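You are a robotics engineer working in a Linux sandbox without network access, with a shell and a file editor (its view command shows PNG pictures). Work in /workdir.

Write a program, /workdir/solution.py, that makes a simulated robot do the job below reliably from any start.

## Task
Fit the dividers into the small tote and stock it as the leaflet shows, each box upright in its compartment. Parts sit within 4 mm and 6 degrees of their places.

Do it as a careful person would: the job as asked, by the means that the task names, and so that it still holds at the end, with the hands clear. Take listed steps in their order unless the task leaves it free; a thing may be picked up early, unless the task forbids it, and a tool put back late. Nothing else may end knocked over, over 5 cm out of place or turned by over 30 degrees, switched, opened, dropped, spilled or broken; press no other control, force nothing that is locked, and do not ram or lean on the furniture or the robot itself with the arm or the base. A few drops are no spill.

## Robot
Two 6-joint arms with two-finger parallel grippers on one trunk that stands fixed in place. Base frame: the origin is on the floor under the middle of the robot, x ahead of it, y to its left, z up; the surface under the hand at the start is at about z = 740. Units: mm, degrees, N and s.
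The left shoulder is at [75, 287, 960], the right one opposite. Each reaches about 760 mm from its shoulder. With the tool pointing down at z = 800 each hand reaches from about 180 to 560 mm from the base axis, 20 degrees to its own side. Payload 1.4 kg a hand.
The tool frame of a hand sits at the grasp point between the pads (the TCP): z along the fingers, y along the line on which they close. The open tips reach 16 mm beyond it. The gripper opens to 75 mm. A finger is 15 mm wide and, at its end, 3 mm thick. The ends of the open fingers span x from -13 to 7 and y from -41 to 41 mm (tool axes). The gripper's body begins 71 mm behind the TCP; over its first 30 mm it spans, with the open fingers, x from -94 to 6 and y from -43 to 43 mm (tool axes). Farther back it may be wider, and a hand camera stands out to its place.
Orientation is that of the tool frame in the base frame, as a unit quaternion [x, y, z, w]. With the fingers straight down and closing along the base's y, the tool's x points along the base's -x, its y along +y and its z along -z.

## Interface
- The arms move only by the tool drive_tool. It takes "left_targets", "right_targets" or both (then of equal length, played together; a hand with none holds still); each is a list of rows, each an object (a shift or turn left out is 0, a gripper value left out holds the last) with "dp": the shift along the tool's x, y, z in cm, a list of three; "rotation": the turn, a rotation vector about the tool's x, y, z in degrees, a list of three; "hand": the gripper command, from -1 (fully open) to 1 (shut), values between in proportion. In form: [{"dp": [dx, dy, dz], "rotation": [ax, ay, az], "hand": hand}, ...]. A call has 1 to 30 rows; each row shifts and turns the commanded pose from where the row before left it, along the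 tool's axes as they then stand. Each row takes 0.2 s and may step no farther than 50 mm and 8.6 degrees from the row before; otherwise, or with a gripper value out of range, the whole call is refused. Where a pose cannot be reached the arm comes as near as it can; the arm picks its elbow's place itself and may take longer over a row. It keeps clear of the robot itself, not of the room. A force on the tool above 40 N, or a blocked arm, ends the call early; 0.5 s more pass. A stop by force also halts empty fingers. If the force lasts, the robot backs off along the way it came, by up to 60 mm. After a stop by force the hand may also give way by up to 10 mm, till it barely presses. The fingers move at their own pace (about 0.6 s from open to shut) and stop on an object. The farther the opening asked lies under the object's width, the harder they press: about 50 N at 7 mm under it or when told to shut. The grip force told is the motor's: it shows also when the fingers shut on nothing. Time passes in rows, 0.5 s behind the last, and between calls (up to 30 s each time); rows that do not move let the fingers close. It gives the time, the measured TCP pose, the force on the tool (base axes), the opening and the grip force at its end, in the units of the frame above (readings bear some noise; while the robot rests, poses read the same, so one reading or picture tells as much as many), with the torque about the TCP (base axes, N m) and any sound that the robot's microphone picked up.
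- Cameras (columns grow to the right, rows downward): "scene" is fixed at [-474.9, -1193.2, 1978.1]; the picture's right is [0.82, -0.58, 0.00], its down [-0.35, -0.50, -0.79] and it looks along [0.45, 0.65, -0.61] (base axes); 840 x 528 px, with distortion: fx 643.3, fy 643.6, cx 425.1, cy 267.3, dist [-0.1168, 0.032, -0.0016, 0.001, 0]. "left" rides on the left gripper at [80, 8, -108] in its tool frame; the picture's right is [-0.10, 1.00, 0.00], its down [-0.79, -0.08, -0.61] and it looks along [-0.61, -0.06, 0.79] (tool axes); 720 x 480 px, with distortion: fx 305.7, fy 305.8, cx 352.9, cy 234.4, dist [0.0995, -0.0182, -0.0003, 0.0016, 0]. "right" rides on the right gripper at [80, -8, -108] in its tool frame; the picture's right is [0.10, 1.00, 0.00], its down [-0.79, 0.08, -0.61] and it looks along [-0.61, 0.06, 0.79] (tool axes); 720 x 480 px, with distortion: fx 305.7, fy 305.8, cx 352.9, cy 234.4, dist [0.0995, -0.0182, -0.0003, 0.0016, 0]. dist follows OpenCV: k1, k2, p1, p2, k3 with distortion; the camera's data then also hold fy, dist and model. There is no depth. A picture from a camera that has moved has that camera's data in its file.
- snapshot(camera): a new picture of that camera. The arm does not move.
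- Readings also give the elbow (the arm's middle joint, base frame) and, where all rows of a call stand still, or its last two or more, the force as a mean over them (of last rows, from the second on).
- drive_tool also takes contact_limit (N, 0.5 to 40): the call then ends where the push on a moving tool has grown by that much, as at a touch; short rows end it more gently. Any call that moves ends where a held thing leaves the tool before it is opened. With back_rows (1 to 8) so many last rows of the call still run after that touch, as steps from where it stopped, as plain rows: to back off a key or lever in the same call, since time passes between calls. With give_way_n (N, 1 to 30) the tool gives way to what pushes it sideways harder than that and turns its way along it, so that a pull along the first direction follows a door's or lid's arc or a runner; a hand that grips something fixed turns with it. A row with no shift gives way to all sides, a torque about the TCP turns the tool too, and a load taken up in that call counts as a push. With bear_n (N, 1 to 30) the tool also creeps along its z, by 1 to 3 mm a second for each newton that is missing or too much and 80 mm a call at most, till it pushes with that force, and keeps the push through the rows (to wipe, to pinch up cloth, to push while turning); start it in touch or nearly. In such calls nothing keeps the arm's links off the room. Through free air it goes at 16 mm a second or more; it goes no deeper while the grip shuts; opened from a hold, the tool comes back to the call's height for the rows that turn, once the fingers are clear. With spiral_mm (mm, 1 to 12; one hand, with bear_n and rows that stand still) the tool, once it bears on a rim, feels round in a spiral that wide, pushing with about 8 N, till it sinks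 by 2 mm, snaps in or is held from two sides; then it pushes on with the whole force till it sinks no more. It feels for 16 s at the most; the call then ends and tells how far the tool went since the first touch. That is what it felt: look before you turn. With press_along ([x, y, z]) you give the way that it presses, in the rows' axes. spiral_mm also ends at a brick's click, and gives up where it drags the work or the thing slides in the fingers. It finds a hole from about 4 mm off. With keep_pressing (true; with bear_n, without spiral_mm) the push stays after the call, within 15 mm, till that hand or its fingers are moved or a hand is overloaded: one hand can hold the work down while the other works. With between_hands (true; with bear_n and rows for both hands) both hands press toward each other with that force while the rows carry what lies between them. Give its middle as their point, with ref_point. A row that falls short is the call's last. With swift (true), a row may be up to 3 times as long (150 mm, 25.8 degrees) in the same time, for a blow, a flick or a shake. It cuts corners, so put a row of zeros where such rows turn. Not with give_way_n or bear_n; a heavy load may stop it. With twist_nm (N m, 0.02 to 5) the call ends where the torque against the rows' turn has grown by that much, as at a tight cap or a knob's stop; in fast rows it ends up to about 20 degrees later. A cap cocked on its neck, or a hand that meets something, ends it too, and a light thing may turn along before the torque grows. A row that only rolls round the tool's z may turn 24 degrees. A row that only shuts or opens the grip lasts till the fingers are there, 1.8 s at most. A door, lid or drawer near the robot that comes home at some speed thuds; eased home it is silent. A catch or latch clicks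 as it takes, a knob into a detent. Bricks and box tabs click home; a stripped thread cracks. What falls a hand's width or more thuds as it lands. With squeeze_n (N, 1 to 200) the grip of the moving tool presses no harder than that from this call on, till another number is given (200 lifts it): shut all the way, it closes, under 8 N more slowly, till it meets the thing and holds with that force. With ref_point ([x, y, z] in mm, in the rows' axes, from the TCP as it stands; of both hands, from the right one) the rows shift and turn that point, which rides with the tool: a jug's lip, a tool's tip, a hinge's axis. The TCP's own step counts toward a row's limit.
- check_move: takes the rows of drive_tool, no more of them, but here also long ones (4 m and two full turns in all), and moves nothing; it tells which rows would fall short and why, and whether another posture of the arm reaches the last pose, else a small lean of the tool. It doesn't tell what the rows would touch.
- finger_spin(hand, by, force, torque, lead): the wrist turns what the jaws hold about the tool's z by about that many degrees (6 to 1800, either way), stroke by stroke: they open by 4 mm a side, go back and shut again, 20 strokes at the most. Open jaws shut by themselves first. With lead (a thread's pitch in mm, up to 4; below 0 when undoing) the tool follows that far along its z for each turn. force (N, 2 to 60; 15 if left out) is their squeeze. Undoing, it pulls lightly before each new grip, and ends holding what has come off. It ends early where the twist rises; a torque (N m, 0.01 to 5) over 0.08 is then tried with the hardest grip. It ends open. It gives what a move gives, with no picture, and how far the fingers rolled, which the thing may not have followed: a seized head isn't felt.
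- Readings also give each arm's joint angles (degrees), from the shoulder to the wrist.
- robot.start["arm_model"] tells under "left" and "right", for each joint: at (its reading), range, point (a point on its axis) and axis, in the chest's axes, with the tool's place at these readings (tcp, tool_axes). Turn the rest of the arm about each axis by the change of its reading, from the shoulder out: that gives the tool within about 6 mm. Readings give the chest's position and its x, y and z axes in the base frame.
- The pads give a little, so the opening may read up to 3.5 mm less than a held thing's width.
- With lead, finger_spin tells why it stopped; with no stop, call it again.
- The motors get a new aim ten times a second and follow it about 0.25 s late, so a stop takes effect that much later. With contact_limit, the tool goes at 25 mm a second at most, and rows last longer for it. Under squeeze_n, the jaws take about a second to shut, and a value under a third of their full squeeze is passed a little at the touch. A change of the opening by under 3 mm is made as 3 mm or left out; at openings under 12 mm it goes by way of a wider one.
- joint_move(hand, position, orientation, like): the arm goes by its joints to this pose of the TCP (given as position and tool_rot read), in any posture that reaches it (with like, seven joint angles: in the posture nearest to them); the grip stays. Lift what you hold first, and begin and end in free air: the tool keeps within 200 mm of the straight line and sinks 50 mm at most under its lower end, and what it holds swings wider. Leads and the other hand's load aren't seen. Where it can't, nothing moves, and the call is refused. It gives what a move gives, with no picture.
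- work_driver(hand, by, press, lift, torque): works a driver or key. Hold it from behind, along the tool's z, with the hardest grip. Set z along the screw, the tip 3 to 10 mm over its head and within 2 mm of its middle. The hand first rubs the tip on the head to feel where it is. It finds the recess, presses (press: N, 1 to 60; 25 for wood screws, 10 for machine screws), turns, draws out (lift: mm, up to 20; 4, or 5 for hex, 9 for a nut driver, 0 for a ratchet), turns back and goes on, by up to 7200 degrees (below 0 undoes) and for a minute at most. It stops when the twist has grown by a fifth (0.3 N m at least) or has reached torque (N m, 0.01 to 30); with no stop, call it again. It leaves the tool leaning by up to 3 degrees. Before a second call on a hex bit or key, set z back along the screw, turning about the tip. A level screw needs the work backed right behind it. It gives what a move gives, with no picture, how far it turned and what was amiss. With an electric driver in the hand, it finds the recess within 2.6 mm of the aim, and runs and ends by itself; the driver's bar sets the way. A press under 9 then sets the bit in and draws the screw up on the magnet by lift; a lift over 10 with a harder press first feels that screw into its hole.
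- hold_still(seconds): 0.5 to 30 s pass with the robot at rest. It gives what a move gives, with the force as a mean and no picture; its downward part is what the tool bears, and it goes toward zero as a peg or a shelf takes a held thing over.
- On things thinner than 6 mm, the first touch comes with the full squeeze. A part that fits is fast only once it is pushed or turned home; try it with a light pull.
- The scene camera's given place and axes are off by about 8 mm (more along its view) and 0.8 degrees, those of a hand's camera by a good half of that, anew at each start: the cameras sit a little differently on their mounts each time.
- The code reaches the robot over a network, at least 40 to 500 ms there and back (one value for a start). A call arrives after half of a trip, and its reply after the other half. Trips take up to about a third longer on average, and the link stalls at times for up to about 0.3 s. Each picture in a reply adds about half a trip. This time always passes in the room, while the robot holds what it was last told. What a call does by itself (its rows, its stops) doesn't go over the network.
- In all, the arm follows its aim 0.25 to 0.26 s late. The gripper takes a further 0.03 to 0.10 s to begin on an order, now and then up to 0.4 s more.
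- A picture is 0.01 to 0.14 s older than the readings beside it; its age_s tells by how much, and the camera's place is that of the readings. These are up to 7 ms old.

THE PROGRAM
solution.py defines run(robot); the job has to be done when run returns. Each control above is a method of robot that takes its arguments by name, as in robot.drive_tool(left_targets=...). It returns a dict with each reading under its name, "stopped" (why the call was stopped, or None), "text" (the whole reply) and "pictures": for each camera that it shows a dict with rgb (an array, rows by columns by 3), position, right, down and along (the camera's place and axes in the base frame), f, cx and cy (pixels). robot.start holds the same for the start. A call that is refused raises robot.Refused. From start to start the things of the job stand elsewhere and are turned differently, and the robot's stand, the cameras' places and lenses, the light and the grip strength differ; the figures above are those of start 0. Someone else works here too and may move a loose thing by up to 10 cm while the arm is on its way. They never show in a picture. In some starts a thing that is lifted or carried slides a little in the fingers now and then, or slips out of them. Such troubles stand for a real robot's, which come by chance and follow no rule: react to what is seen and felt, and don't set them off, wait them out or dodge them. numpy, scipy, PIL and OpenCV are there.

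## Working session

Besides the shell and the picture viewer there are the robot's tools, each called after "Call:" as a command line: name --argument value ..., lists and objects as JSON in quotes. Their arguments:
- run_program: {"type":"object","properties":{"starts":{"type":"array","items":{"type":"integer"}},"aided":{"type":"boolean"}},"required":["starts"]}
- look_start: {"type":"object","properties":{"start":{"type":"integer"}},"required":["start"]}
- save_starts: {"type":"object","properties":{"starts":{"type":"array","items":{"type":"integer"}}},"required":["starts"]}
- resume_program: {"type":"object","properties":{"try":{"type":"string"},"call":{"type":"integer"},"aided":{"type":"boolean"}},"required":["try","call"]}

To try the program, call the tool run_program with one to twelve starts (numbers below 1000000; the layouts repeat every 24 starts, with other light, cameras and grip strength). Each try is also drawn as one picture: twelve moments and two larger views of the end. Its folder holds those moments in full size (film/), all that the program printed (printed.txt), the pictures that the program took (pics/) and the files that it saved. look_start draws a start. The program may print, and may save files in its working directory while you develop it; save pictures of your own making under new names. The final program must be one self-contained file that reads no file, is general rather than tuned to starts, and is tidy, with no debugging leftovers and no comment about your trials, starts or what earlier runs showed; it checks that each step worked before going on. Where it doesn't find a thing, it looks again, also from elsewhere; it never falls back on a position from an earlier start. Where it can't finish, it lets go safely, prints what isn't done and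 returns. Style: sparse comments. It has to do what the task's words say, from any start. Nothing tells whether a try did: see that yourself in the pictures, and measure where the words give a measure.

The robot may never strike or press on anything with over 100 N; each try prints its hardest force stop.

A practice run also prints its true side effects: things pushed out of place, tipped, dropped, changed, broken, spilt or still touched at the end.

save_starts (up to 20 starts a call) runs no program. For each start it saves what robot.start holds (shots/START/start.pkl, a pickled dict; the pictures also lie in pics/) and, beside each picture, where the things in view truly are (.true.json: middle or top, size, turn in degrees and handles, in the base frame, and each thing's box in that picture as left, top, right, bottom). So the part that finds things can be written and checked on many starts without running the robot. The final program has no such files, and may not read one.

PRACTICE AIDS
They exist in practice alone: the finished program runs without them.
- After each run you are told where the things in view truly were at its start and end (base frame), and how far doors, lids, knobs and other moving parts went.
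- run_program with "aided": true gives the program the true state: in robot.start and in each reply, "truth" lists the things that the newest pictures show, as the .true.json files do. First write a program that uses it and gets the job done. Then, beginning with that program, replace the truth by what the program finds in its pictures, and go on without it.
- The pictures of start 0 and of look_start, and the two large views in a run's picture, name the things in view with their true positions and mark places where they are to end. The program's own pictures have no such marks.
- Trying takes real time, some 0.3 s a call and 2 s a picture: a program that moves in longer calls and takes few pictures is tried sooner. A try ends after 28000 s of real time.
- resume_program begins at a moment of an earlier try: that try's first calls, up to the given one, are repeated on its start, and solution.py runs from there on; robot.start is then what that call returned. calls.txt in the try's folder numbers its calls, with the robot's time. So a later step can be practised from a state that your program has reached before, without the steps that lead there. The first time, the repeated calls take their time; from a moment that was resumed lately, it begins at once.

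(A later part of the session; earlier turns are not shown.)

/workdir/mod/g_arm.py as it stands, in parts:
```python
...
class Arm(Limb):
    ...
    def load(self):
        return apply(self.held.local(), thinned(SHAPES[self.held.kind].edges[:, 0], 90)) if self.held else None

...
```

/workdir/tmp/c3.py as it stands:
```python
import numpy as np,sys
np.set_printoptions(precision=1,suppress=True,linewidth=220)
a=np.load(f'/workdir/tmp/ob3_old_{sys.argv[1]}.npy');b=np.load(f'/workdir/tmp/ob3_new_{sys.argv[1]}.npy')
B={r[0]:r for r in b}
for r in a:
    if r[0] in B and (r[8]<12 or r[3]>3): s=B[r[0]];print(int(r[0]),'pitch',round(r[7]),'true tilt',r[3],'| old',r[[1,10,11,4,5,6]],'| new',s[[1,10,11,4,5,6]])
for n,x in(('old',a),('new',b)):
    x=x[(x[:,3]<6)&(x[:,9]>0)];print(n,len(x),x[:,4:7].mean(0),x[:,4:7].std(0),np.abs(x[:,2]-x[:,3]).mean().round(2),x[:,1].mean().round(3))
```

```bash
cd /workdir; cat mod/e_model.py mod/z_debug.py; python tmp/c3.py 019_start104; ls tmp/*.npy
```

```text
# ---------------------------------------------------------------- what is known of the arms and the things

ON_TABLE = np.array([1, 1, 0, 0, 0, 1])
DRIFT = 0.15
PLAY = np.array([0.12, 0.04, 0.04, 0.05, 0.05, 0.05])


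class Filter:
    """A Kalman filter over slots of six numbers each."""

    def __init__(self, slots):
        self.x, self.P = np.zeros(6 * slots), np.zeros((6 * slots, 6 * slots))
        self.unused = [slice(6 * k, 6 * k + 6) for k in range(slots)]

    def take(self, sigma):
        slot = self.unused.pop()
        self.reset(slot, sigma)
        return slot

    def copy(self):
        return self.x.copy(), self.P.copy()

    def restore(self, copy):
        self.x[:], self.P[:] = copy

    def scale(self, slot, factor):
        self.x[slot] *= factor
        self.P[slot] *= factor
        self.P[:, slot] *= factor

    def loosen(self, slot, sigma):
        self.P[slot, slot] += np.diag(np.ones(6) * np.square(sigma))

    def reset(self, slot, sigma):
        self.scale(slot, 0)
        self.loosen(slot, sigma)


class Body:
    """A frame of uncertain pose, on the table or riding on a parent."""

    def __init__(self, state, parent, anchor, sigma):
        self.state, self.parent, self.anchor, self.slot = state, parent, anchor, state.take(sigma)

    def local(self):
        return self.anchor @ from_twist(self.state.x[self.slot])

    def pose(self):
        return self.parent.pose() @ self.local() if self.parent else self.local()

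    def jacobian(self):
        J = self.parent.jacobian() if self.parent else np.zeros((6, len(self.state.x)))
        J[:, self.slot] += adjoint(self.pose())
        return J

    def attach(self, parent, anchor, sigma):
        self.parent, self.anchor = parent, anchor
        self.state.reset(self.slot, sigma)

    def loosen(self, sigma):
        self.state.loosen(self.slot, sigma)


class Thing(Body):
    IN_SLOTS = (0.7, 0.5, 1.5, 0.6, 0.4, 0.15)

    def __init__(self, state, kind, parent, anchor, sigma, fallen=False):
        super().__init__(state, parent, anchor, sigma)
        self.kind, self.name = kind, kind + (" box" if kind in BOXES else " divider")
        self.fallen, self.shape = fallen, (FALLEN if fallen else SHAPES)[kind]
        self.misses, self.top_proof = 0, np.inf

    @property
    def held(self):
        return isinstance(self.parent, Limb)

    @property
    def rides(self):
        return isinstance(self.parent, Thing)

    @property
    def seated(self):
        return self.kind in DIVIDERS and self.rides

    def leeway(self, slide, spin, other=0.0):
        """Sigmas for sliding and spinning on the pads or the table, and for all other ways."""
        across = np.arange(3) == (np.argmax(abs(self.anchor[1, :3])) if self.held else 2)
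        free = np.concatenate([~across, across]) | (self.fallen and not self.held)
        return np.where(free, np.repeat([slide, spin], 3), other)

    def freedom(self):
        """How far it may have shifted unseen, the likeliest case first."""
        if self.held:
            return [self.leeway(4, 5, 0.3), self.leeway(10, 20, 1)]
        if self.seated:
            return [self.IN_SLOTS]
        if self.kind == "tote":
            return [self.leeway(5, 3), self.leeway(45, 10)]
        if self.kind in DIVIDERS and not self.fallen:
            return [(20, 5, 0, 0, 0, 4), self.leeway(13, 8)]
        return [self.leeway(5, 4), self.leeway(13, 8)][:1 if self.parent else 2]

    def corners(self):
        return apply(self.pose(), self.shape.half * CORNERS)

    def solids(self, T=None):
        T = self.pose() if T is None else T
        return [(T @ local, half) for local, half in self.shape.solids]


def ball_row(link, a, b, radius):
    count = 1 + int(np.ceil(norm(np.subtract(b, a)) / radius))
    return [(link, *p, radius) for p in np.linspace(a, b, count)]


class Limb:
    """An arm's true pose as a function of its joint readings, and its camera."""

    def __init__(self, state, side, start):
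        self.state, self.side, self.sign = state, side, 1 if side == "right" else -1
        self.offsets, self.drift, self.flex = (state.take(s) for s in ((1.5, 2, 2, 3, 3, 3), DRIFT, 0.3))
        self.stand = Body(state, None, shift(60, -300 * self.sign, 960), (6, 6, 5, 0.8, 1.2, 1.2))
        self.q = self.joints_read(start)
        self.opening = start[side + "_opening"]
        picture = start["pictures"][side]
        self.lens = Lens(picture)
        self.camera = Body(state, self, inverse(forward(self.sign, self.q)) @ self.camera_read(picture),
                           (6, 6, 8, 0.7, 0.7, 0.7))
        self.fingers, self.finger_fits = Thing(state, "fingers", self, np.eye(4), (0.4, 0.3, 0.4, 0.2, 0.2, 0.2)), 0
        self.table_tints = []
        self.held = None
        lens_y = -8 * self.sign
        rows = ball_row(1, (0, 0, 0), (0, 0, 264), 48) + ball_row(2, (-30, 0, 30), (-60, 0, 245), 44)
        rows += ball_row(3, (0, 0, 20), (0, 0, 74), 36) + ball_row(3, (-70, 0, 74), (0, 0, 74), 36)
        rows += ball_row(6, (-44, 0, -160), (-44, 0, -100), 32)
        for x in (-80, -55, -30, -6):
            rows += ball_row(6, (x, -34, -79), (x, 34, -79), 17)
        rows += ball_row(6, (0, lens_y, -122), (66, lens_y, -122), 8) + [(6, 88, lens_y, -121, 21)]
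        self.links, self.balls = np.array(rows)[:, 0].astype(int), np.array(rows)[:, 1:]

    def joints_read(self, reply):
        """The joint readings, refined by the finer reading of the tool's pose."""
        q = np.delete(reply[self.side + "_joint angles"], 2)
        tool = pose(reply[self.side + "_position"], Rotation.from_quat(reply[self.side + "_tool_rot"]).as_matrix())
        T = forward(self.sign, q)
        J = adjoint(inverse(T)) @ joint_twists(self.sign, link_frames(self.sign, q))
        weights = np.repeat([0.1, 0.06], 3) ** -2.0
        return q + np.linalg.solve(J.T * weights @ J + np.eye(6) / 0.05 ** 2,
                                   J.T * weights @ to_twist(inverse(T) @ tool))

    @staticmethod
    def camera_read(picture):
        axes = np.column_stack([picture["right"], picture["down"], picture["along"]])
        return pose(picture["position"], Rotation.from_matrix(axes).as_matrix())

    def moved_to(self, q):
        change = abs(q - self.q)
        kept = np.exp(-norm(change) / 40)
        self.state.scale(self.drift, kept)
        self.state.loosen(self.drift, np.hypot(DRIFT * np.sqrt(1 - kept ** 2), PLAY * np.minimum(change / 0.3, 1)))
        self.q = q

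    def doubt(self, degrees):
        self.state.loosen(self.drift, degrees)
        self.state.loosen(self.offsets, degrees / 2)

    def errors(self, q):
        x = self.state.x
        return x[self.offsets] + x[self.drift] + x[self.flex] * gravity_torques(self.sign, q)

    def footing(self):
        return self.stand.pose() @ inverse(self.stand.anchor)

    def frames(self, q):
        """The true frames of the links and, last, of the tool."""
        return with_tool(self.footing() @ link_frames(self.sign, q + self.errors(q)))

    def pose(self, q=None):
        return self.frames(self.q if q is None else q)[..., 6, :, :]

    def jacobian(self):
        J = self.stand.jacobian()
        J[:, self.offsets] = J[:, self.drift] = joint_twists(self.sign, self.frames(self.q)[:6])
        J[:, self.flex] = J[:, self.offsets] * gravity_torques(self.sign, self.q)
        return J

    def joints_for(self, T):
        """The readings at which the tool truly has this pose; NaN out of reach."""
        true = solve_joints(self.sign, inverse(self.footing()) @ T)
        return true - self.errors(true - self.state.x[self.offsets])

    def ball_centres(self, frames):
        return apply(frames[..., self.links, :, :], self.balls[:, None, :3])[..., 0, :]

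    def outline(self, camera):
        """Convex point sets that make up the arm, for masking it in a picture of that camera."""
        frames = inverse(camera.pose()) @ self.frames(self.q)
        parts = [apply(frames[6], finger_points(self.opening, side)) for side in (-1, 1)]
        parts.append(apply(frames[6], grid(np.linspace(-94, 10, 4), np.linspace(-48, 48, 5), (-64, -90))))
        shell = grid(*[(-1, 0, 1)] * 3)
        shell /= np.maximum(norm(shell), 1)[:, None]
        return parts + [centre + radius * shell
                        for link, centre, radius in zip(self.links, self.ball_centres(frames), self.balls[:, 3])
                        if camera is not self.camera or link < 3]




# ---------------------------------------------------------------- development only
import time as _time, pickle as _pickle, traceback as _tb, os as _os
np.set_printoptions(precision=2, suppress=True, linewidth=220)
_NAMES = {'small tote': 'tote', 'long divider': 'long', 'short divider': 'short', 'candle bulb box': 'blue', 'gauze box': 'pink', 'loose tea box': 'red', 'hand cream box': 'orange', 'ear plug box': 'purple', 'small battery box': 'green'}
_D = dict(n=0, t0=_time.time(), calls=[], job=None, truth=None, sim=0)


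def note(*a):
    with open('log.txt', 'a') as f:
        print(f"[{_D['n']:3d}]", *[round(float(x), 2) if isinstance(x, (float, np.floating)) else x for x in a], file=f)


def _overlay(world, arm, view, ag):
    im = np.clip(view.rgb, 0, 255).astype(np.uint8)
    cs, _ = cv2.findContours(view.covered.astype(np.uint8), cv2.RETR_LIST, cv2.CHAIN_APPROX_NONE); cv2.drawContours(im, cs, -1, (255, 0, 255), 1)
    for t, e in world.in_sight(arm, view, world.things).items():
        T = inverse(arm.camera.pose()) @ t.pose(); uv = view.lens.pixels(apply(T, e[:, 0])); o = view.edge_offsets(T, e, 2)[0]
        for p, k in zip(uv, o): cv2.circle(im, tuple((p * 16).round().astype(int)), 12, (0, 255, 0) if abs(k) < .9 else (255, 0, 0), -1, cv2.LINE_AA, 4)
        cv2.putText(im, f"{t.kind[:3]}{ag.get(t, -1):.2f}", tuple(uv.mean(0).astype(int)), 0, .4, (255, 255, 0))
    return im


_see = World.see


def _see_logged(self, arm, picture):
    self.notes = []
    t = _time.time()
    ag = _see(self, arm, picture)
    _D['n'] += 1
    note('  see', arm.side[0], round(_time.time() - t, 1), ' '.join(f'{k.kind[:3]}{"*" if k.parent in self.arms else ""}{v:.2f}' for k, v in ag.items()))
    for k in self.notes:
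        if k[-1] is not False and k[-1] is not np.False_ and k[0] != 'shade' or k[0] == 'review': note('       ', *k)
    if _os.path.exists('log.txt'):
        cv2.imwrite(f"v{_D['n']:03d}.jpg", _overlay(self, arm, self.view, ag)[..., ::-1], [1, 88])
    return ag


World.see = _see_logged


class _Recorder:
    def __init__(self, robot):
        self.robot, self.start, self.Refused = robot, robot.start, robot.Refused

    def __getattr__(self, name):
        def call(**k):
            r = getattr(self.robot, name)(**k)
            _D['calls'].append((name, k, r))
            _D['sim'] = r.get('time', _D['sim'])
            if r.get('stopped'): note('STOPPED', r['stopped'])
            snd = [l for l in r.get('text', '').split('\n') if 'sound' in l.lower() or 'hear' in l.lower()]
            if snd: note('SOUND', snd)
            return r
        return call


_run = run
_init = Job.__init__


def _init2(self, robot):
    _D['job'] = self
    _init(self, robot)


Job.__init__ = _init2


def _report():
    if not _D["job"].world.of_kind("tote"): return
    job = _D['job']
    truth = {}
    for name, k, r in _D['calls']:
        if name == 'snapshot' and r.get('truth'):
            _D['truth'] = r['truth']
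    for t in job.world.things:
        if t.parent is job.world.tote: note('FINAL', t.kind, to_twist(t.local()))
    note('FINAL tote', to_twist(job.world.tote.pose()))


def run(robot):
    cv2.setNumThreads(1)
    try:
        _run(_Recorder(robot))
        _report()
    except Exception:
        note(_tb.format_exc())
        print(_tb.format_exc()[-500:])
    finally:
        print('pictures', _D['n'], 'calls', len(_D['calls']), 'sim', _D['sim'], 'real', round(_time.time() - _D['t0']))
        _pickle.dump(dict(start=robot.start, calls=_D['calls']), open('log.pkl', 'wb'))
224 pitch 51 true tilt 0.0 | old [ 1.   0.  -0.  -1.8  0.4 -0.7] | new [ 0.9  1.5 -0.1 -2.1  0.4 -0.1]
225 pitch 52 true tilt 0.0 | old [ 0.9  0.2 -0.  -2.3  1.   0. ] | new [ 0.9  1.6 -0.1 -2.7  1.   0.7]
234 pitch 51 true tilt 0.0 | old [ 0.9 -0.1  0.  -1.9  0.4 -0.5] | new [ 0.9  1.5  0.1 -2.4  0.3  0.3]
235 pitch 51 true tilt 0.0 | old [ 0.9  0.2 -0.1 -1.8  0.1 -0. ] | new [ 0.9  1.8  0.  -2.4  0.1  0.7]
244 pitch 45 true tilt 1.0 | old [ 0.9  0.2 -0.  -0.8  1.2 -0.3] | new [ 0.8 -7.2  0.   2.5  1.1 -3.6]
253 pitch 38 true tilt 1.0 | old [ 1.  -0.   0.1 -0.1  0.5 -1.1] | new [ 0.8 -0.1  0.1 -0.1  0.6 -1.1]
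254 pitch 38 true tilt 1.0 | old [ 1.   0.1 -0.1  0.3  1.  -0.6] | new [ 0.8  0.  -0.2  0.3  1.1 -0.6]
262 pitch 51 true tilt 0.0 | old [ 1.  -0.1 -0.  -2.3  0.9  0.2] | new [ 0.8  0.  -0.  -2.3  0.8  0.3]
272 pitch 65 true tilt 0.0 | old [ 0.  -0.  -0.1 -1.2  0.6 -0.2] | new [ 0.   0.  -0.2 -1.2  1.7  0. ]
281 pitch 58 true tilt 0.0 | old [ 0.8  0.   0.1 -2.7 -0.5 -0.4] | new [ 0.7  0.2  0.1 -2.9 -0.5 -0.3]
282 pitch 58 true tilt 0.0 | old [ 0.8 -0.  -0.1 -2.6 -0.7 -0.1] | new [ 0.8  0.2 -0.1 -2.7 -0.6  0. ]
291 pitch 46 true tilt 2.0 | old [ 0.3 -0.1  0.  -1.2  0.1  0.4] | new [ 0.5  1.7  0.2 -1.3  0.1 -0.4]
306 pitch 30 true tilt 1.0 | old [ 0.9 -0.6 -0.2 -3.4 -1.   1. ] | new [ 0.8 -0.6 -0.2 -3.3 -0.9  0.9]
307 pitch 30 true tilt 1.0 | old [ 0.9 -1.1 -0.2 -3.1 -1.7  0.9] | new [ 0.8 -1.1 -0.3 -3.  -1.6  0.8]
308 pitch 30 true tilt 1.0 | old [ 0.9 -0.9 -0.3 -3.7 -0.8  0.7] | new [ 0.8 -1.  -0.3 -3.6 -0.7  0.6]
318 pitch 31 true tilt 1.0 | old [ 0.6 -0.2 -0.1 -1.1  0.1 -1. ] | new [ 0.5 -0.2 -0.2 -1.2  0.1 -1.1]
325 pitch 30 true tilt 0.0 | old [ 1.   0.5  0.3 -1.9 -0.6 -1.1] | new [ 0.9 -0.7  0.1 -1.7 -0.6 -0.8]
326 pitch 30 true tilt 1.0 | old [ 0.9  0.1  0.  -1.6 -0.3 -0.9] | new [ 0.9 -1.1 -0.1 -1.5 -0.4 -0.5]
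335 pitch 20 true tilt 0.0 | old [ 0.9 -0.1  0.1 -3.7  3.1 -0.2] | new [ 0.9 -0.1  0.1 -3.6  2.9 -0.1]
340 pitch 59 true tilt 6.0 | old [ 1.  -5.6 -0.1 -5.7  0.9 -0.3] | new [ 0.9 -5.6 -0.1 -5.6  0.9 -0.3]
341 pitch 61 true tilt 5.0 | old [ 1.  -4.7  2.  -1.9 -0.9 -0.1] | new [ 0.9 -4.7  2.  -1.9 -1.  -0.1]
348 pitch 65 true tilt 1.0 | old [ 0.  -0.8  0.2 -0.8 -1.1  0. ] | new [ 0.7 -0.8  0.3 -0.9 -0.8  0.1]
349 pitch 65 true tilt 1.0 | old [ 0.  -0.8  0.4 -1.4 -0.9 -0.4] | new [ 0.8 -0.8  0.4 -1.5 -0.6 -0.4]
350 pitch 65 true tilt 1.0 | old [ 0.  -0.9  0.4 -1.8 -0.8  0.1] | new [ 0.6 -0.9  0.4 -1.9 -0.6  0.1]
357 pitch 65 true tilt 1.0 | old [ 0.  -0.7  0.3 -1.7 -1.2  0.6] | new [ 0.7 -0.8  0.  -1.9 -0.8  0.2]
358 pitch 65 true tilt 1.0 | old [ 0.  -0.7  0.3 -1.5 -1.2  0.5] | new [ 0.8 -0.9  0.  -1.8 -0.7  0.1]
359 pitch 65 true tilt 1.0 | old [ 0.  -0.8  0.3 -2.3 -1.5  0.9] | new [ 0.7 -1.   0.  -2.4 -0.9  0.4]
367 pitch 67 true tilt 1.0 | old [ 0.  -0.5  0.1 -1.7 -1.1 -0.3] | new [ 0.7 -0.5  0.3 -1.6 -1.1  0. ]
368 pitch 67 true tilt 1.0 | old [ 0.  -0.5 -0.1 -2.3 -0.3  0.2] | new [ 0.7 -0.5  0.1 -2.1 -0.3  0.6]
369 pitch 66 true tilt 1.0 | old [ 0.  -0.8  0.1 -2.3 -0.5 -0.4] | new [ 0.7 -0.8  0.3 -2.2 -0.5 -0.1]
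376 pitch 37 true tilt 0.0 | old [ 1.  -1.  -0.2  0.4  0.3 -0.4] | new [ 0.8 -1.  -0.2  0.1  0.2 -0.4]
377 pitch 38 true tilt 1.0 | old [ 1.  -0.1 -0.1  0.9  0.3 -0.9] | new [ 0.8 -0.1 -0.2  0.4  0.3 -1. ]
387 pitch 51 true tilt 2.0 | old [ 1.   0.5 -0.1 -0.3 -1.3  0.6] | new [ 1.   0.5 -0.  -1.  -1.3  0.6]
398 pitch 30 true tilt 0.0 | old [  0.9  -0.9   0.1   1.3 -74.7   4.2] | new [  0.7  -0.9   0.1   1.2 -74.7   4.1]
408 pitch 37 true tilt 1.0 | old [ 0.7  0.2 -0.1 -0.8 -0.7 -0.8] | new [ 0.7  0.2 -0.1 -1.  -0.6 -0.9]
old 91 [-1.3 -4.4  3.7] [ 1.8 17.  15.3] 0.53 0.821
new 91 [-1.3 -4.3  3.1] [ 1.9 17.  15.2] 0.74 0.805
tmp/ob3_new_019_start104.npy
tmp/ob3_new_019_start115.npy
tmp/ob3_old_019_start104.npy
tmp/ob3_old_019_start115.npy
tmp/p1.npy
```

```bash
cd /workdir; cat tmp/ob4.py; cat tmp/ob3.py; cat tmp/obs.py; cat tmp/c3.py; sed -n 275,296p mod/f_world.py; pgrep -af ob4; cat tmp/sub.py
```

```text
exec(open('/workdir/tmp/obs.py').read())
np.set_printoptions(precision=2,suppress=True,linewidth=220)
run=sys.argv[1];out=[]
for o in observe(run):
    t=o.arm.held;w=o.w;arm=o.arm
    if t and t.kind in BOXES:
        e=w.in_sight(arm,w.view,[t]).get(t)
        if e is None: continue
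        T=inverse(arm.camera.pose())@t.pose();off,sl=w.view.edge_offsets(T,e,2)
        old=arm.lens.cover(arm.outline(arm.camera)[:2],5);new=~arm.lens.locate(apply(T,e[:,0]),old)[1]
        out+=[(o.n,list(BOXES).index(t.kind),new[i],abs(e[i,1]).argmax(),off[i],sl[i,1]*np.sign(e[i,0,1]),arm.opening) for i in range(len(e))]
np.save(f'/workdir/tmp/ob4_{run}.npy',out)
"""held boxes: estimate against truth"""
exec(open('/workdir/tmp/obs.py').read())
np.set_printoptions(precision=2,suppress=True,linewidth=220)
tag=sys.argv[1]
for run in sys.argv[2:]:
    rows=[]
    for o in observe(run):
        t=o.arm.held;w=o.w
        if t and t.kind in BOXES:
            c=[u for u in o.truth if NAMES.get(u['name'])==t.kind];to=[u for u in o.truth if 'tote' in u['name']]
            if not c or not to: continue
            u=min(c,key=lambda u:norm(t.pose()[:3,3]-u['centre']))
            e=(t.pose()[:3,3]-w.tote.pose()[:3,3])-(np.array(u['centre'])-to[0]['centre'])
            R=o.arm.pose()[:3,:3];y=unit(R[:,1]*[1,1,0]);x=np.cross(y,Z);x*=np.sign(x@R[:,0])
            rows.append([o.n,o.sh.get(t,0),np.degrees(np.arccos(t.pose()[2,2])),u['tilt'],e@x,e@y,e[2],np.degrees(np.arccos(-R[2,2])),t.pose()[2,3]-t.shape.half[2]-744,w.over_tote(t.pose()[:3,3]).item(),*(t.pose()[:3,2]@np.c_[x,y]*57.3)])
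            if os.environ.get('PIC') and o.n in eval(os.environ['PIC']):
                exec(open('/workdir/mod/z_debug.py').read().split('def _overlay')[1].split('_see =')[0].join(['def _overlay','']))
                cv2.imwrite(f'/workdir/tmp/o{o.n}.png',_overlay(w,o.arm,w.view,o.sh)[...,::-1])
    np.save(f'/workdir/tmp/ob3_{tag}_{run}.npy',rows)
"""Passive observer: feeds a recorded run to the present perception code."""
import sys,os,pickle,re,time,types,glob,warnings
os.environ['OMP_NUM_THREADS']='1';os.environ['OPENBLAS_NUM_THREADS']='1'
warnings.simplefilter('ignore')
exec(''.join(open(f).read() for f in sorted(glob.glob(os.environ.get('MOD','/workdir/mod')+'/[a-y]_*.py'))))
exec(open('/workdir/tmp/lib.py').read().split('\n',2)[2])
cv2.setNumThreads(1)
def note(*a): pass
class Fake:
    def __init__(s,start): s.start=start
def observe(run,upto=9999,seed=0):
    global RNG
    RNG=np.random.default_rng(seed)
    d=pickle.load(open(f'/workdir/runs/{run}/log.pkl','rb'));log=open(f'/workdir/runs/{run}/log.txt').read()
    m=re.search(r'\[ *(\d+)\] (MOVE|DRAG)',log);sv=int(m[1]) if m else 9999
    job=Job(Fake(d['start']));w=job.world;A={a.side:a for a in job.arms};n=0
    def see(arm,pic,truth):
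        nonlocal n
        n+=1;w.notes=[];t=time.time();sh=w.see(arm,pic)
        if n==10: w.calibrate()
        if n==sv: w.close_survey()
        return types.SimpleNamespace(n=n,job=job,w=w,arm=arm,sh=sh,truth=truth or [],pic=pic,dt=time.time()-t,sv=sv)
    for a in job.arms: yield see(a,d['start']['pictures'][a.side],d['start'].get('truth'))
    for name,k,r in d['calls']:
        if n>=upto: return
        if name=='snapshot': yield see(A[k['camera']],r['pictures'][k['camera']],r.get('truth'));continue
        if 'left_joint angles' not in r: continue
        arm=A[k.get('hand') or ('left' if 'left_targets' in k else 'right')];rows=k.get(arm.side+'_targets',[{}]);hand=rows[0].get('hand')
        T0,q0=arm.pose(),arm.q
        if hand is not None and hand<0.99 and arm.held:
            t=arm.held;T=t.pose()
            if t.kind in BOXES and T[2,2]>.9: T=shift(*T[:2,3],TABLE+t.shape.half[2]+4*w.over_tote(T[:3,3]).item())@turn(Z,heading(T))
            elif not w.over_tote(T[:3,3]): T=shift(*T[:2,3],776)@turn(Z,heading(T))
            if job.grips(arm,t): w.set_free(arm,T)
            else: w.lose(t);arm.held=None
        arm.read(r)
        if hand is not None and hand>=0.99 and w.things:
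            t=min([t for t in w.things if t.kind not in('tote','leaflet')],key=lambda t:gap(T0[:3,3],t.solids()))
            if gap(T0[:3,3],t.solids())<12 and job.grips(arm,t): w.take_up(arm,t,inverse(T0)@t.pose())
        elif arm.held:
            t=arm.held
            if not job.grips(arm,t): w.lose(t);arm.held=None
            elif abs(arm.q-q0).max()>9: t.loosen(t.leeway(1.5,1.5,.15))
            elif abs(arm.q-q0).max()>.9:
                t.loosen(t.leeway(.4,.4,.1))
                if t.kind in DIVIDERS and w.of_kind('tote'): w.tote.loosen((.7,.7,0,0,0,.3))
def errors(o):
    """position errors of the things that the picture confirms, relative to the truth"""
    out={}
    for t,s in o.sh.items():
        c=[u for u in o.truth if NAMES.get(u['name'])==t.kind]
        if c: 
            u=min(c,key=lambda u:norm(t.pose()[:3,3]-u['centre']));out[t]=t.pose()[:3,3]-u['centre']
    return out
import numpy as np,sys
np.set_printoptions(precision=1,suppress=True,linewidth=220)
a=np.load(f'/workdir/tmp/ob3_old_{sys.argv[1]}.npy');b=np.load(f'/workdir/tmp/ob3_new_{sys.argv[1]}.npy')
B={r[0]:r for r in b}
for r in a:
    if r[0] in B and (r[8]<12 or r[3]>3): s=B[r[0]];print(int(r[0]),'pitch',round(r[7]),'true tilt',r[3],'| old',r[[1,10,11,4,5,6]],'| new',s[[1,10,11,4,5,6]])
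for n,x in(('old',a),('new',b)):
    x=x[(x[:,3]<6)&(x[:,9]>0)];print(n,len(x),x[:,4:7].mean(0),x[:,4:7].std(0),np.abs(x[:,2]-x[:,3]).mean().round(2),x[:,1].mean().round(3))
    def in_sight(self, arm, view, things):
        """The edge points of each thing that nothing hides."""
        camera, solids, sights = arm.camera.pose(), self.solids(), {}
        for thing in things:
            points = apply(thing.pose(), thing.shape.edges[:, 0])
            seen = apply(inverse(camera), points)
            nearest, farthest = thing.shape.ranges.T
            clear = view.lens.locate(seen, view.covered)[1] & (norm(seen) > nearest) & (norm(seen) < farthest)
            if clear.any():
                clear[clear] = ~hidden(camera[:3, 3], points[clear], solids)
            if clear.sum() >= 12:
                sights[thing] = thing.shape.edges[clear]
        return sights

    @staticmethod
    def relative(arm, thing):
        """A thing's pose in the camera's frame, and the rates of its twist by the state."""
        T = thing.pose()
        return inverse(arm.camera.pose()) @ T, adjoint(inverse(T)) @ (thing.jacobian() - arm.camera.jacobian())

    def align(self, arm, view, sights):
        """Searches coarsely wherever the state is too uncertain for the fine fit to catch."""
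def _p(f): return f if '/' in f else '/workdir/mod/'+f+('' if f.endswith('.py') else '.py')
def sub(f,a,b):
    f=_p(f);s=open(f).read(); assert s.count(a)==1,(f,a,s.count(a)); open(f,'w').write(s.replace(a,b))
def between(f,a,b,new):
    f=_p(f);s=open(f).read(); assert s.count(a)==1,(f,a,s.count(a)); i=s.index(a); j=s.index(b,i); open(f,'w').write(s[:i]+new+s[j:])
```

```bash
cd /workdir; for i in $(seq 1 50); do pgrep -f ob4.py >/dev/null || break; sleep 10; done; python - <<'E'
import numpy as np
np.set_printoptions(precision=2,suppress=True,linewidth=220)
a=np.load('tmp/ob4_019_start108.npy')
for c in range(6):
    for new in (0,1):
        for ax in range(3):
            x=a[(a[:,1]==c)&(a[:,2]==new)&(a[:,3]==ax)]
            if len(x)<10: continue
            ok=abs(x[:,4])<50
            print(c,'new' if new else 'old','axis',ax,len(x),'noedge %.2f'%(1-ok.mean()),'agree %.2f'%(abs(x[:,4])<.9).mean(),'mean outward off %.2f'%((x[ok,4]*np.sign(x[ok,5])).mean()),'sd %.2f'%x[ok,4].std())
E
```

```text
0 old axis 1 196 noedge 0.26 agree 0.69 mean outward off 0.03 sd 0.49
0 old axis 2 291 noedge 0.03 agree 0.96 mean outward off 0.04 sd 0.25
0 new axis 0 220 noedge 0.56 agree 0.39 mean outward off -0.33 sd 0.58
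0 new axis 1 42 noedge 0.40 agree 0.60 mean outward off 0.02 sd 0.23
0 new axis 2 80 noedge 0.20 agree 0.76 mean outward off 0.20 sd 0.33
1 old axis 1 113 noedge 0.01 agree 0.99 mean outward off 0.00 sd 0.17
1 old axis 2 179 noedge 0.03 agree 0.94 mean outward off 0.06 sd 0.31
1 new axis 0 140 noedge 0.40 agree 0.58 mean outward off -0.37 sd 0.47
1 new axis 1 27 noedge 0.00 agree 1.00 mean outward off -0.02 sd 0.16
1 new axis 2 35 noedge 0.00 agree 0.97 mean outward off 0.19 sd 0.29
2 old axis 0 21 noedge 0.00 agree 1.00 mean outward off 0.08 sd 0.19
2 old axis 1 372 noedge 0.06 agree 0.94 mean outward off 0.00 sd 0.21
2 old axis 2 537 noedge 0.04 agree 0.93 mean outward off 0.05 sd 0.34
2 new axis 0 379 noedge 0.39 agree 0.59 mean outward off -0.17 sd 0.42
2 new axis 1 28 noedge 0.11 agree 0.82 mean outward off 0.12 sd 0.35
2 new axis 2 24 noedge 0.04 agree 0.96 mean outward off -0.01 sd 0.15
3 old axis 1 238 noedge 0.02 agree 0.97 mean outward off 0.01 sd 0.19
3 old axis 2 360 noedge 0.00 agree 0.98 mean outward off 0.04 sd 0.34
3 new axis 0 280 noedge 0.42 agree 0.54 mean outward off -0.29 sd 0.50
3 new axis 1 42 noedge 0.00 agree 1.00 mean outward off -0.00 sd 0.17
3 new axis 2 50 noedge 0.02 agree 0.92 mean outward off 0.03 sd 0.46
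4 old axis 1 221 noedge 0.01 agree 0.99 mean outward off -0.00 sd 0.24
4 old axis 2 282 noedge 0.17 agree 0.73 mean outward off 0.05 sd 0.55
4 new axis 0 253 noedge 0.59 agree 0.28 mean outward off -0.24 sd 0.99
4 new axis 1 38 noedge 0.45 agree 0.47 mean outward off 0.08 sd 0.77
4 new axis 2 83 noedge 0.43 agree 0.33 mean outward off 0.55 sd 0.75
5 old axis 0 14 noedge 0.00 agree 0.86 mean outward off -0.09 sd 0.63
5 old axis 1 228 noedge 0.09 agree 0.90 mean outward off -0.00 sd 0.20
5 old axis 2 337 noedge 0.09 agree 0.88 mean outward off 0.07 sd 0.38
5 new axis 0 246 noedge 0.48 agree 0.46 mean outward off -0.25 sd 0.55
5 new axis 1 32 noedge 0.19 agree 0.81 mean outward off -0.02 sd 0.24
5 new axis 2 19 noedge 0.21 agree 0.79 mean outward off 0.14 sd 0.17
```

```bash
cd /workdir; diff src/mod_v7/f_world.py mod/f_world.py; cat tmp/t5.py; cat tmp/fin.py; cat tmp/lg.sh
```

```text
32c32
<         self.leads, self.stands, self.surveyed = [], {}, False
---
>         self.leads, self.stands, self.ground, self.surveyed = [], {}, None, False
38a39,47
>     def close_survey(self):
>         """The table is known to reach as far as the things that stand on it at first."""
>         feet = [thing.corners()[:, :2] for thing in self.things if thing.kind in (*BOXES, "tote")]
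>         if feet and not self.surveyed:
>             self.ground, self.surveyed = cv2.convexHull(np.vstack(feet).astype(np.float32)), True
> 
>     def on_ground(self, points, margin):
>         return np.array([cv2.pointPolygonTest(self.ground, point[:2].tolist(), True) > margin for point in points])
> 
250c259,262
<         return arm.lens.cover([part for limb in self.arms for part in limb.outline(arm.camera)], 5)
---
>         """The part of a picture that the arms hide; the fingers hide nothing of a box between them."""
>         parts = arm.outline(arm.camera) + arm.partner.outline(arm.camera)
>         between = self.extent(arm, [arm.held] if arm.held and arm.held.kind in BOXES else [])
>         return arm.lens.cover(parts[:2], 5) & ~between | arm.lens.cover(parts[2:], 5)
357,359c369,371
<     def extent(arm, view, things):
<         return view.lens.cover([apply(inverse(arm.camera.pose()) @ T, half * CORNERS)
<                                 for thing in things for T, half in thing.solids()], 4)
---
>     def extent(arm, things):
>         return arm.lens.cover([apply(inverse(arm.camera.pose()) @ T, half * CORNERS)
>                                for thing in things for T, half in thing.solids()], 4)
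404,406c416,418
<         fresh = tint & ~self.extent(arm, view, [thing for thing in self.things
<                                                 if shape.tint in ("white", FALLEN[thing.kind].tint)])
<         worth = np.where(fresh, 1.0, np.where(self.extent(arm, view, self.things), -0.2, -1.2))
---
>         fresh = tint & ~self.extent(arm, [thing for thing in self.things
>                                           if shape.tint in ("white", FALLEN[thing.kind].tint)])
>         worth = np.where(fresh, 1.0, np.where(self.extent(arm, self.things), -0.2, -1.2))
437c449
<         taken = self.extent(arm, view, [thing for thing, share in shares.items() if share > 0.5])
---
>         taken = self.extent(arm, [thing for thing, share in shares.items() if share > 0.5])
454c466
<                 taken |= self.extent(arm, view, [thing])
---
>                 taken |= self.extent(arm, [thing])
exec(open('/workdir/tmp/lib.py').read())
note=lambda *a:None
class R: pass
def setup(s,cls=None):
    r=R();r.start=pickle.load(open(f'/workdir/shots/{s}/start.pkl','rb'));c=(cls or Planner)(r);w=c.world
    th={}
    for f in glob.glob(f'/workdir/shots/{s}/pics/*.true.json'):
        for t in json.load(open(f))['things']: th[(t['name'],tuple(t['centre']))]=t
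    for t in th.values():
        k=NAMES[t['name']];y=wrap(t['yaw']-90,180) if k=='tote' else t['yaw']
        w.things.append(Thing(w.state,k,None,pose(t['centre'])@turn(Z,y),0))
    w.things.append(Thing(w.state,'leaflet',None,shift(w.tote.pose()[0,3]+175,w.tote.pose()[1,3],868),0))
    for k,L in(('long',65),('short',65)):
        D=w.of_kind(k);w.stands[k]=(pose(np.r_[np.mean([d.pose()[:2,3] for d in D],0),751],D[0].pose()[:3,:3]),np.array([L,22*len(D)-8,11.]))
    for a in c.arms: a.q=a.aim=PARKED
    w.close_survey()
    return c
def desc(g):
    z=g[:3,2];p=np.degrees(np.arctan2(z@np.cross(g[:3,1],Z)*-1 if 0 else z[:2]@(-g[:2,0])/max(norm(g[:2,0]),1e-9),-z[2]));sk=wrap(np.degrees(np.arctan2(g[1,1],g[0,1])),90)
    if abs(g[2,1])>.5: return f"E{np.degrees(np.arcsin(abs(z[0]))):.0f}o{abs(g[0,3]):.0f}"
    return f"p{p:.0f}o{norm(g[:2,3]):.0f}"+(f"s{sk:.0f}" if abs(sk)>1 else '')
def execute(c,m,out,slots):
    cost,arm,thing,g,goal,ho=m
    rel=not any(norm(c.place_of(sl)[:3,3]-goal[:3,3])<1 for sl in slots)
    def q3(arm,g):
        G=goal@turns_of(thing.kind)[np.argmin(c.strain(arm,thing,goal,g[None],88)[0])]
        return arm.joints_for(shift(z=np.array([0,45,88]))@G@g)[:,2].min()
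    if cost>20 or rel or ho or q3(arm,g)<45: out.append(f"{thing.kind[:3]}:{arm.side[0]}{desc(g)}c{cost:.0f}{'R' if rel else ''}{'L' if goal[2,2]<.5 else ''}"+('' if ho or rel else f"q{q3(arm,g):.0f}"))
    for it in range(3*ho):
        thing.attach(arm,inverse(g),0);arm.held=thing;arm.opening=60 if abs(g[2,1])>.5 else 3;t0=time.time()
        try: q,g=c.plan_handover(arm,goal)
        except Mishap: out.append('NOHAND');arm.held=None;break
        T=arm.pose(q)@thing.local();arm.held=None;arm=arm.partner;s=c.strain(arm,thing,goal,g[None],80,least=-2).min()
        out.append(f">{arm.side[0]}{desc(g)}c{s:.0f}q{q3(arm,g):.0f}")
        if s<np.inf: break
    thing.attach(None,goal,0);thing.fallen=goal[2,2]<.5
if __name__=='__main__':
  for s in eval(sys.argv[1]):
    c=setup(s);out=[];t0=time.time()
    for step in STEPS:
        kind=step[0][0]
        if kind in DIVIDERS:
            m=c.plan_drag(kind,step)
            if m.arm:
                D=m.goal@inverse(m.thing.pose());P,h=c.world.stands[kind];c.world.stands[kind]=(D@P,h)
                for d in c.world.of_kind(kind): d.anchor=D@d.anchor
                out.append(f"DRAG{kind[0]}:{m.arm.side[0]}{desc(m.grasp)}c{m.cost:.0f}{((D@P)[:2,3]-P[:2,3]).round()}{heading(D):.0f}")
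        for it in range(9):
            slots=[sl for sl in step if not c.occupant(sl)]
            if sum(k=='green' for k,_ in slots)==1 and len(slots)==1 or not slots: break
            m=c.plan(slots)
            if not m.arm:
                out.append('FAIL'+str([(k,l[:2,3].round().tolist()) for k,l in slots]))
                for k,l in slots:
                    f=[t for t in c.loose() if t.kind==k]
                    if f: out.append(str(f[0].pose()[:2,3].round()));f[0].anchor=c.world.tote.pose()@l
                break
            execute(c,m,out,slots)
        else: out.append('LOOP')
    print(s,round(time.time()-t0),*out,flush=True)
import sys,pickle,re,numpy as np
sys.path.insert(0,'/workdir/tmp')
exec(open('/workdir/tmp/lib.py').read().split('def overlay')[0])
for run in sys.argv[1:]:
    d=pickle.load(open(f'/workdir/runs/{run}/log.pkl','rb'));log=open(f'/workdir/runs/{run}/log.txt').read()
    S=[r['truth'] for n,k,r in d['calls'] if n=='snapshot' and r.get('truth')]
    est=[(m[0],np.array(m[1].split(),float)) for m in re.findall(r'FINAL (\w+) \[(.*?)\]',log)]
    out=[]
    if S:
        th={(t['name'],tuple(t['centre'])):t for s in S[-2:] for t in s}.values()
        tote=[t for t in th if 'tote' in t['name']][0];T=pose(tote['centre'])@turn(Z,wrap(tote['yaw']-90,180))
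        for kind,L in SLOTS:
            c=[t for t in th if NAMES.get(t['name'])==kind and norm(apply(inverse(T),np.array([t['centre']]))[0]-L[:3,3])<20]
            e=[v[:3]-L[:3,3] for k,v in est if k==kind and norm(v[:3]-L[:3,3])<20]
            p=(apply(inverse(T),np.array([c[0]['centre']]))[0]-L[:3,3]) if c else None
            out.append(f"{kind[:2]} "+(f"{p[0]:.0f},{p[1]:.0f}" if c else '?')+(f"({e[0][0]:.1f},{e[0][1]:.1f})" if e else '(?)'))
    print(run,*[f"{w}{log.count(w)}" for w in ('RETRY','MISHAP','CORRECT','forget','REFUSED','SOUND')],'\n  ',' '.join(out))
#!/bin/bash
# lg.sh run from to
awk -v a=${2:-0} -v b=${3:-9999} '{n=substr($0,2,3)+0; if(substr($0,1,1)!="[" || (n>=a&&n<=b)) print}' /workdir/runs/$1/log.txt | cut -c1-${W:-190}
```

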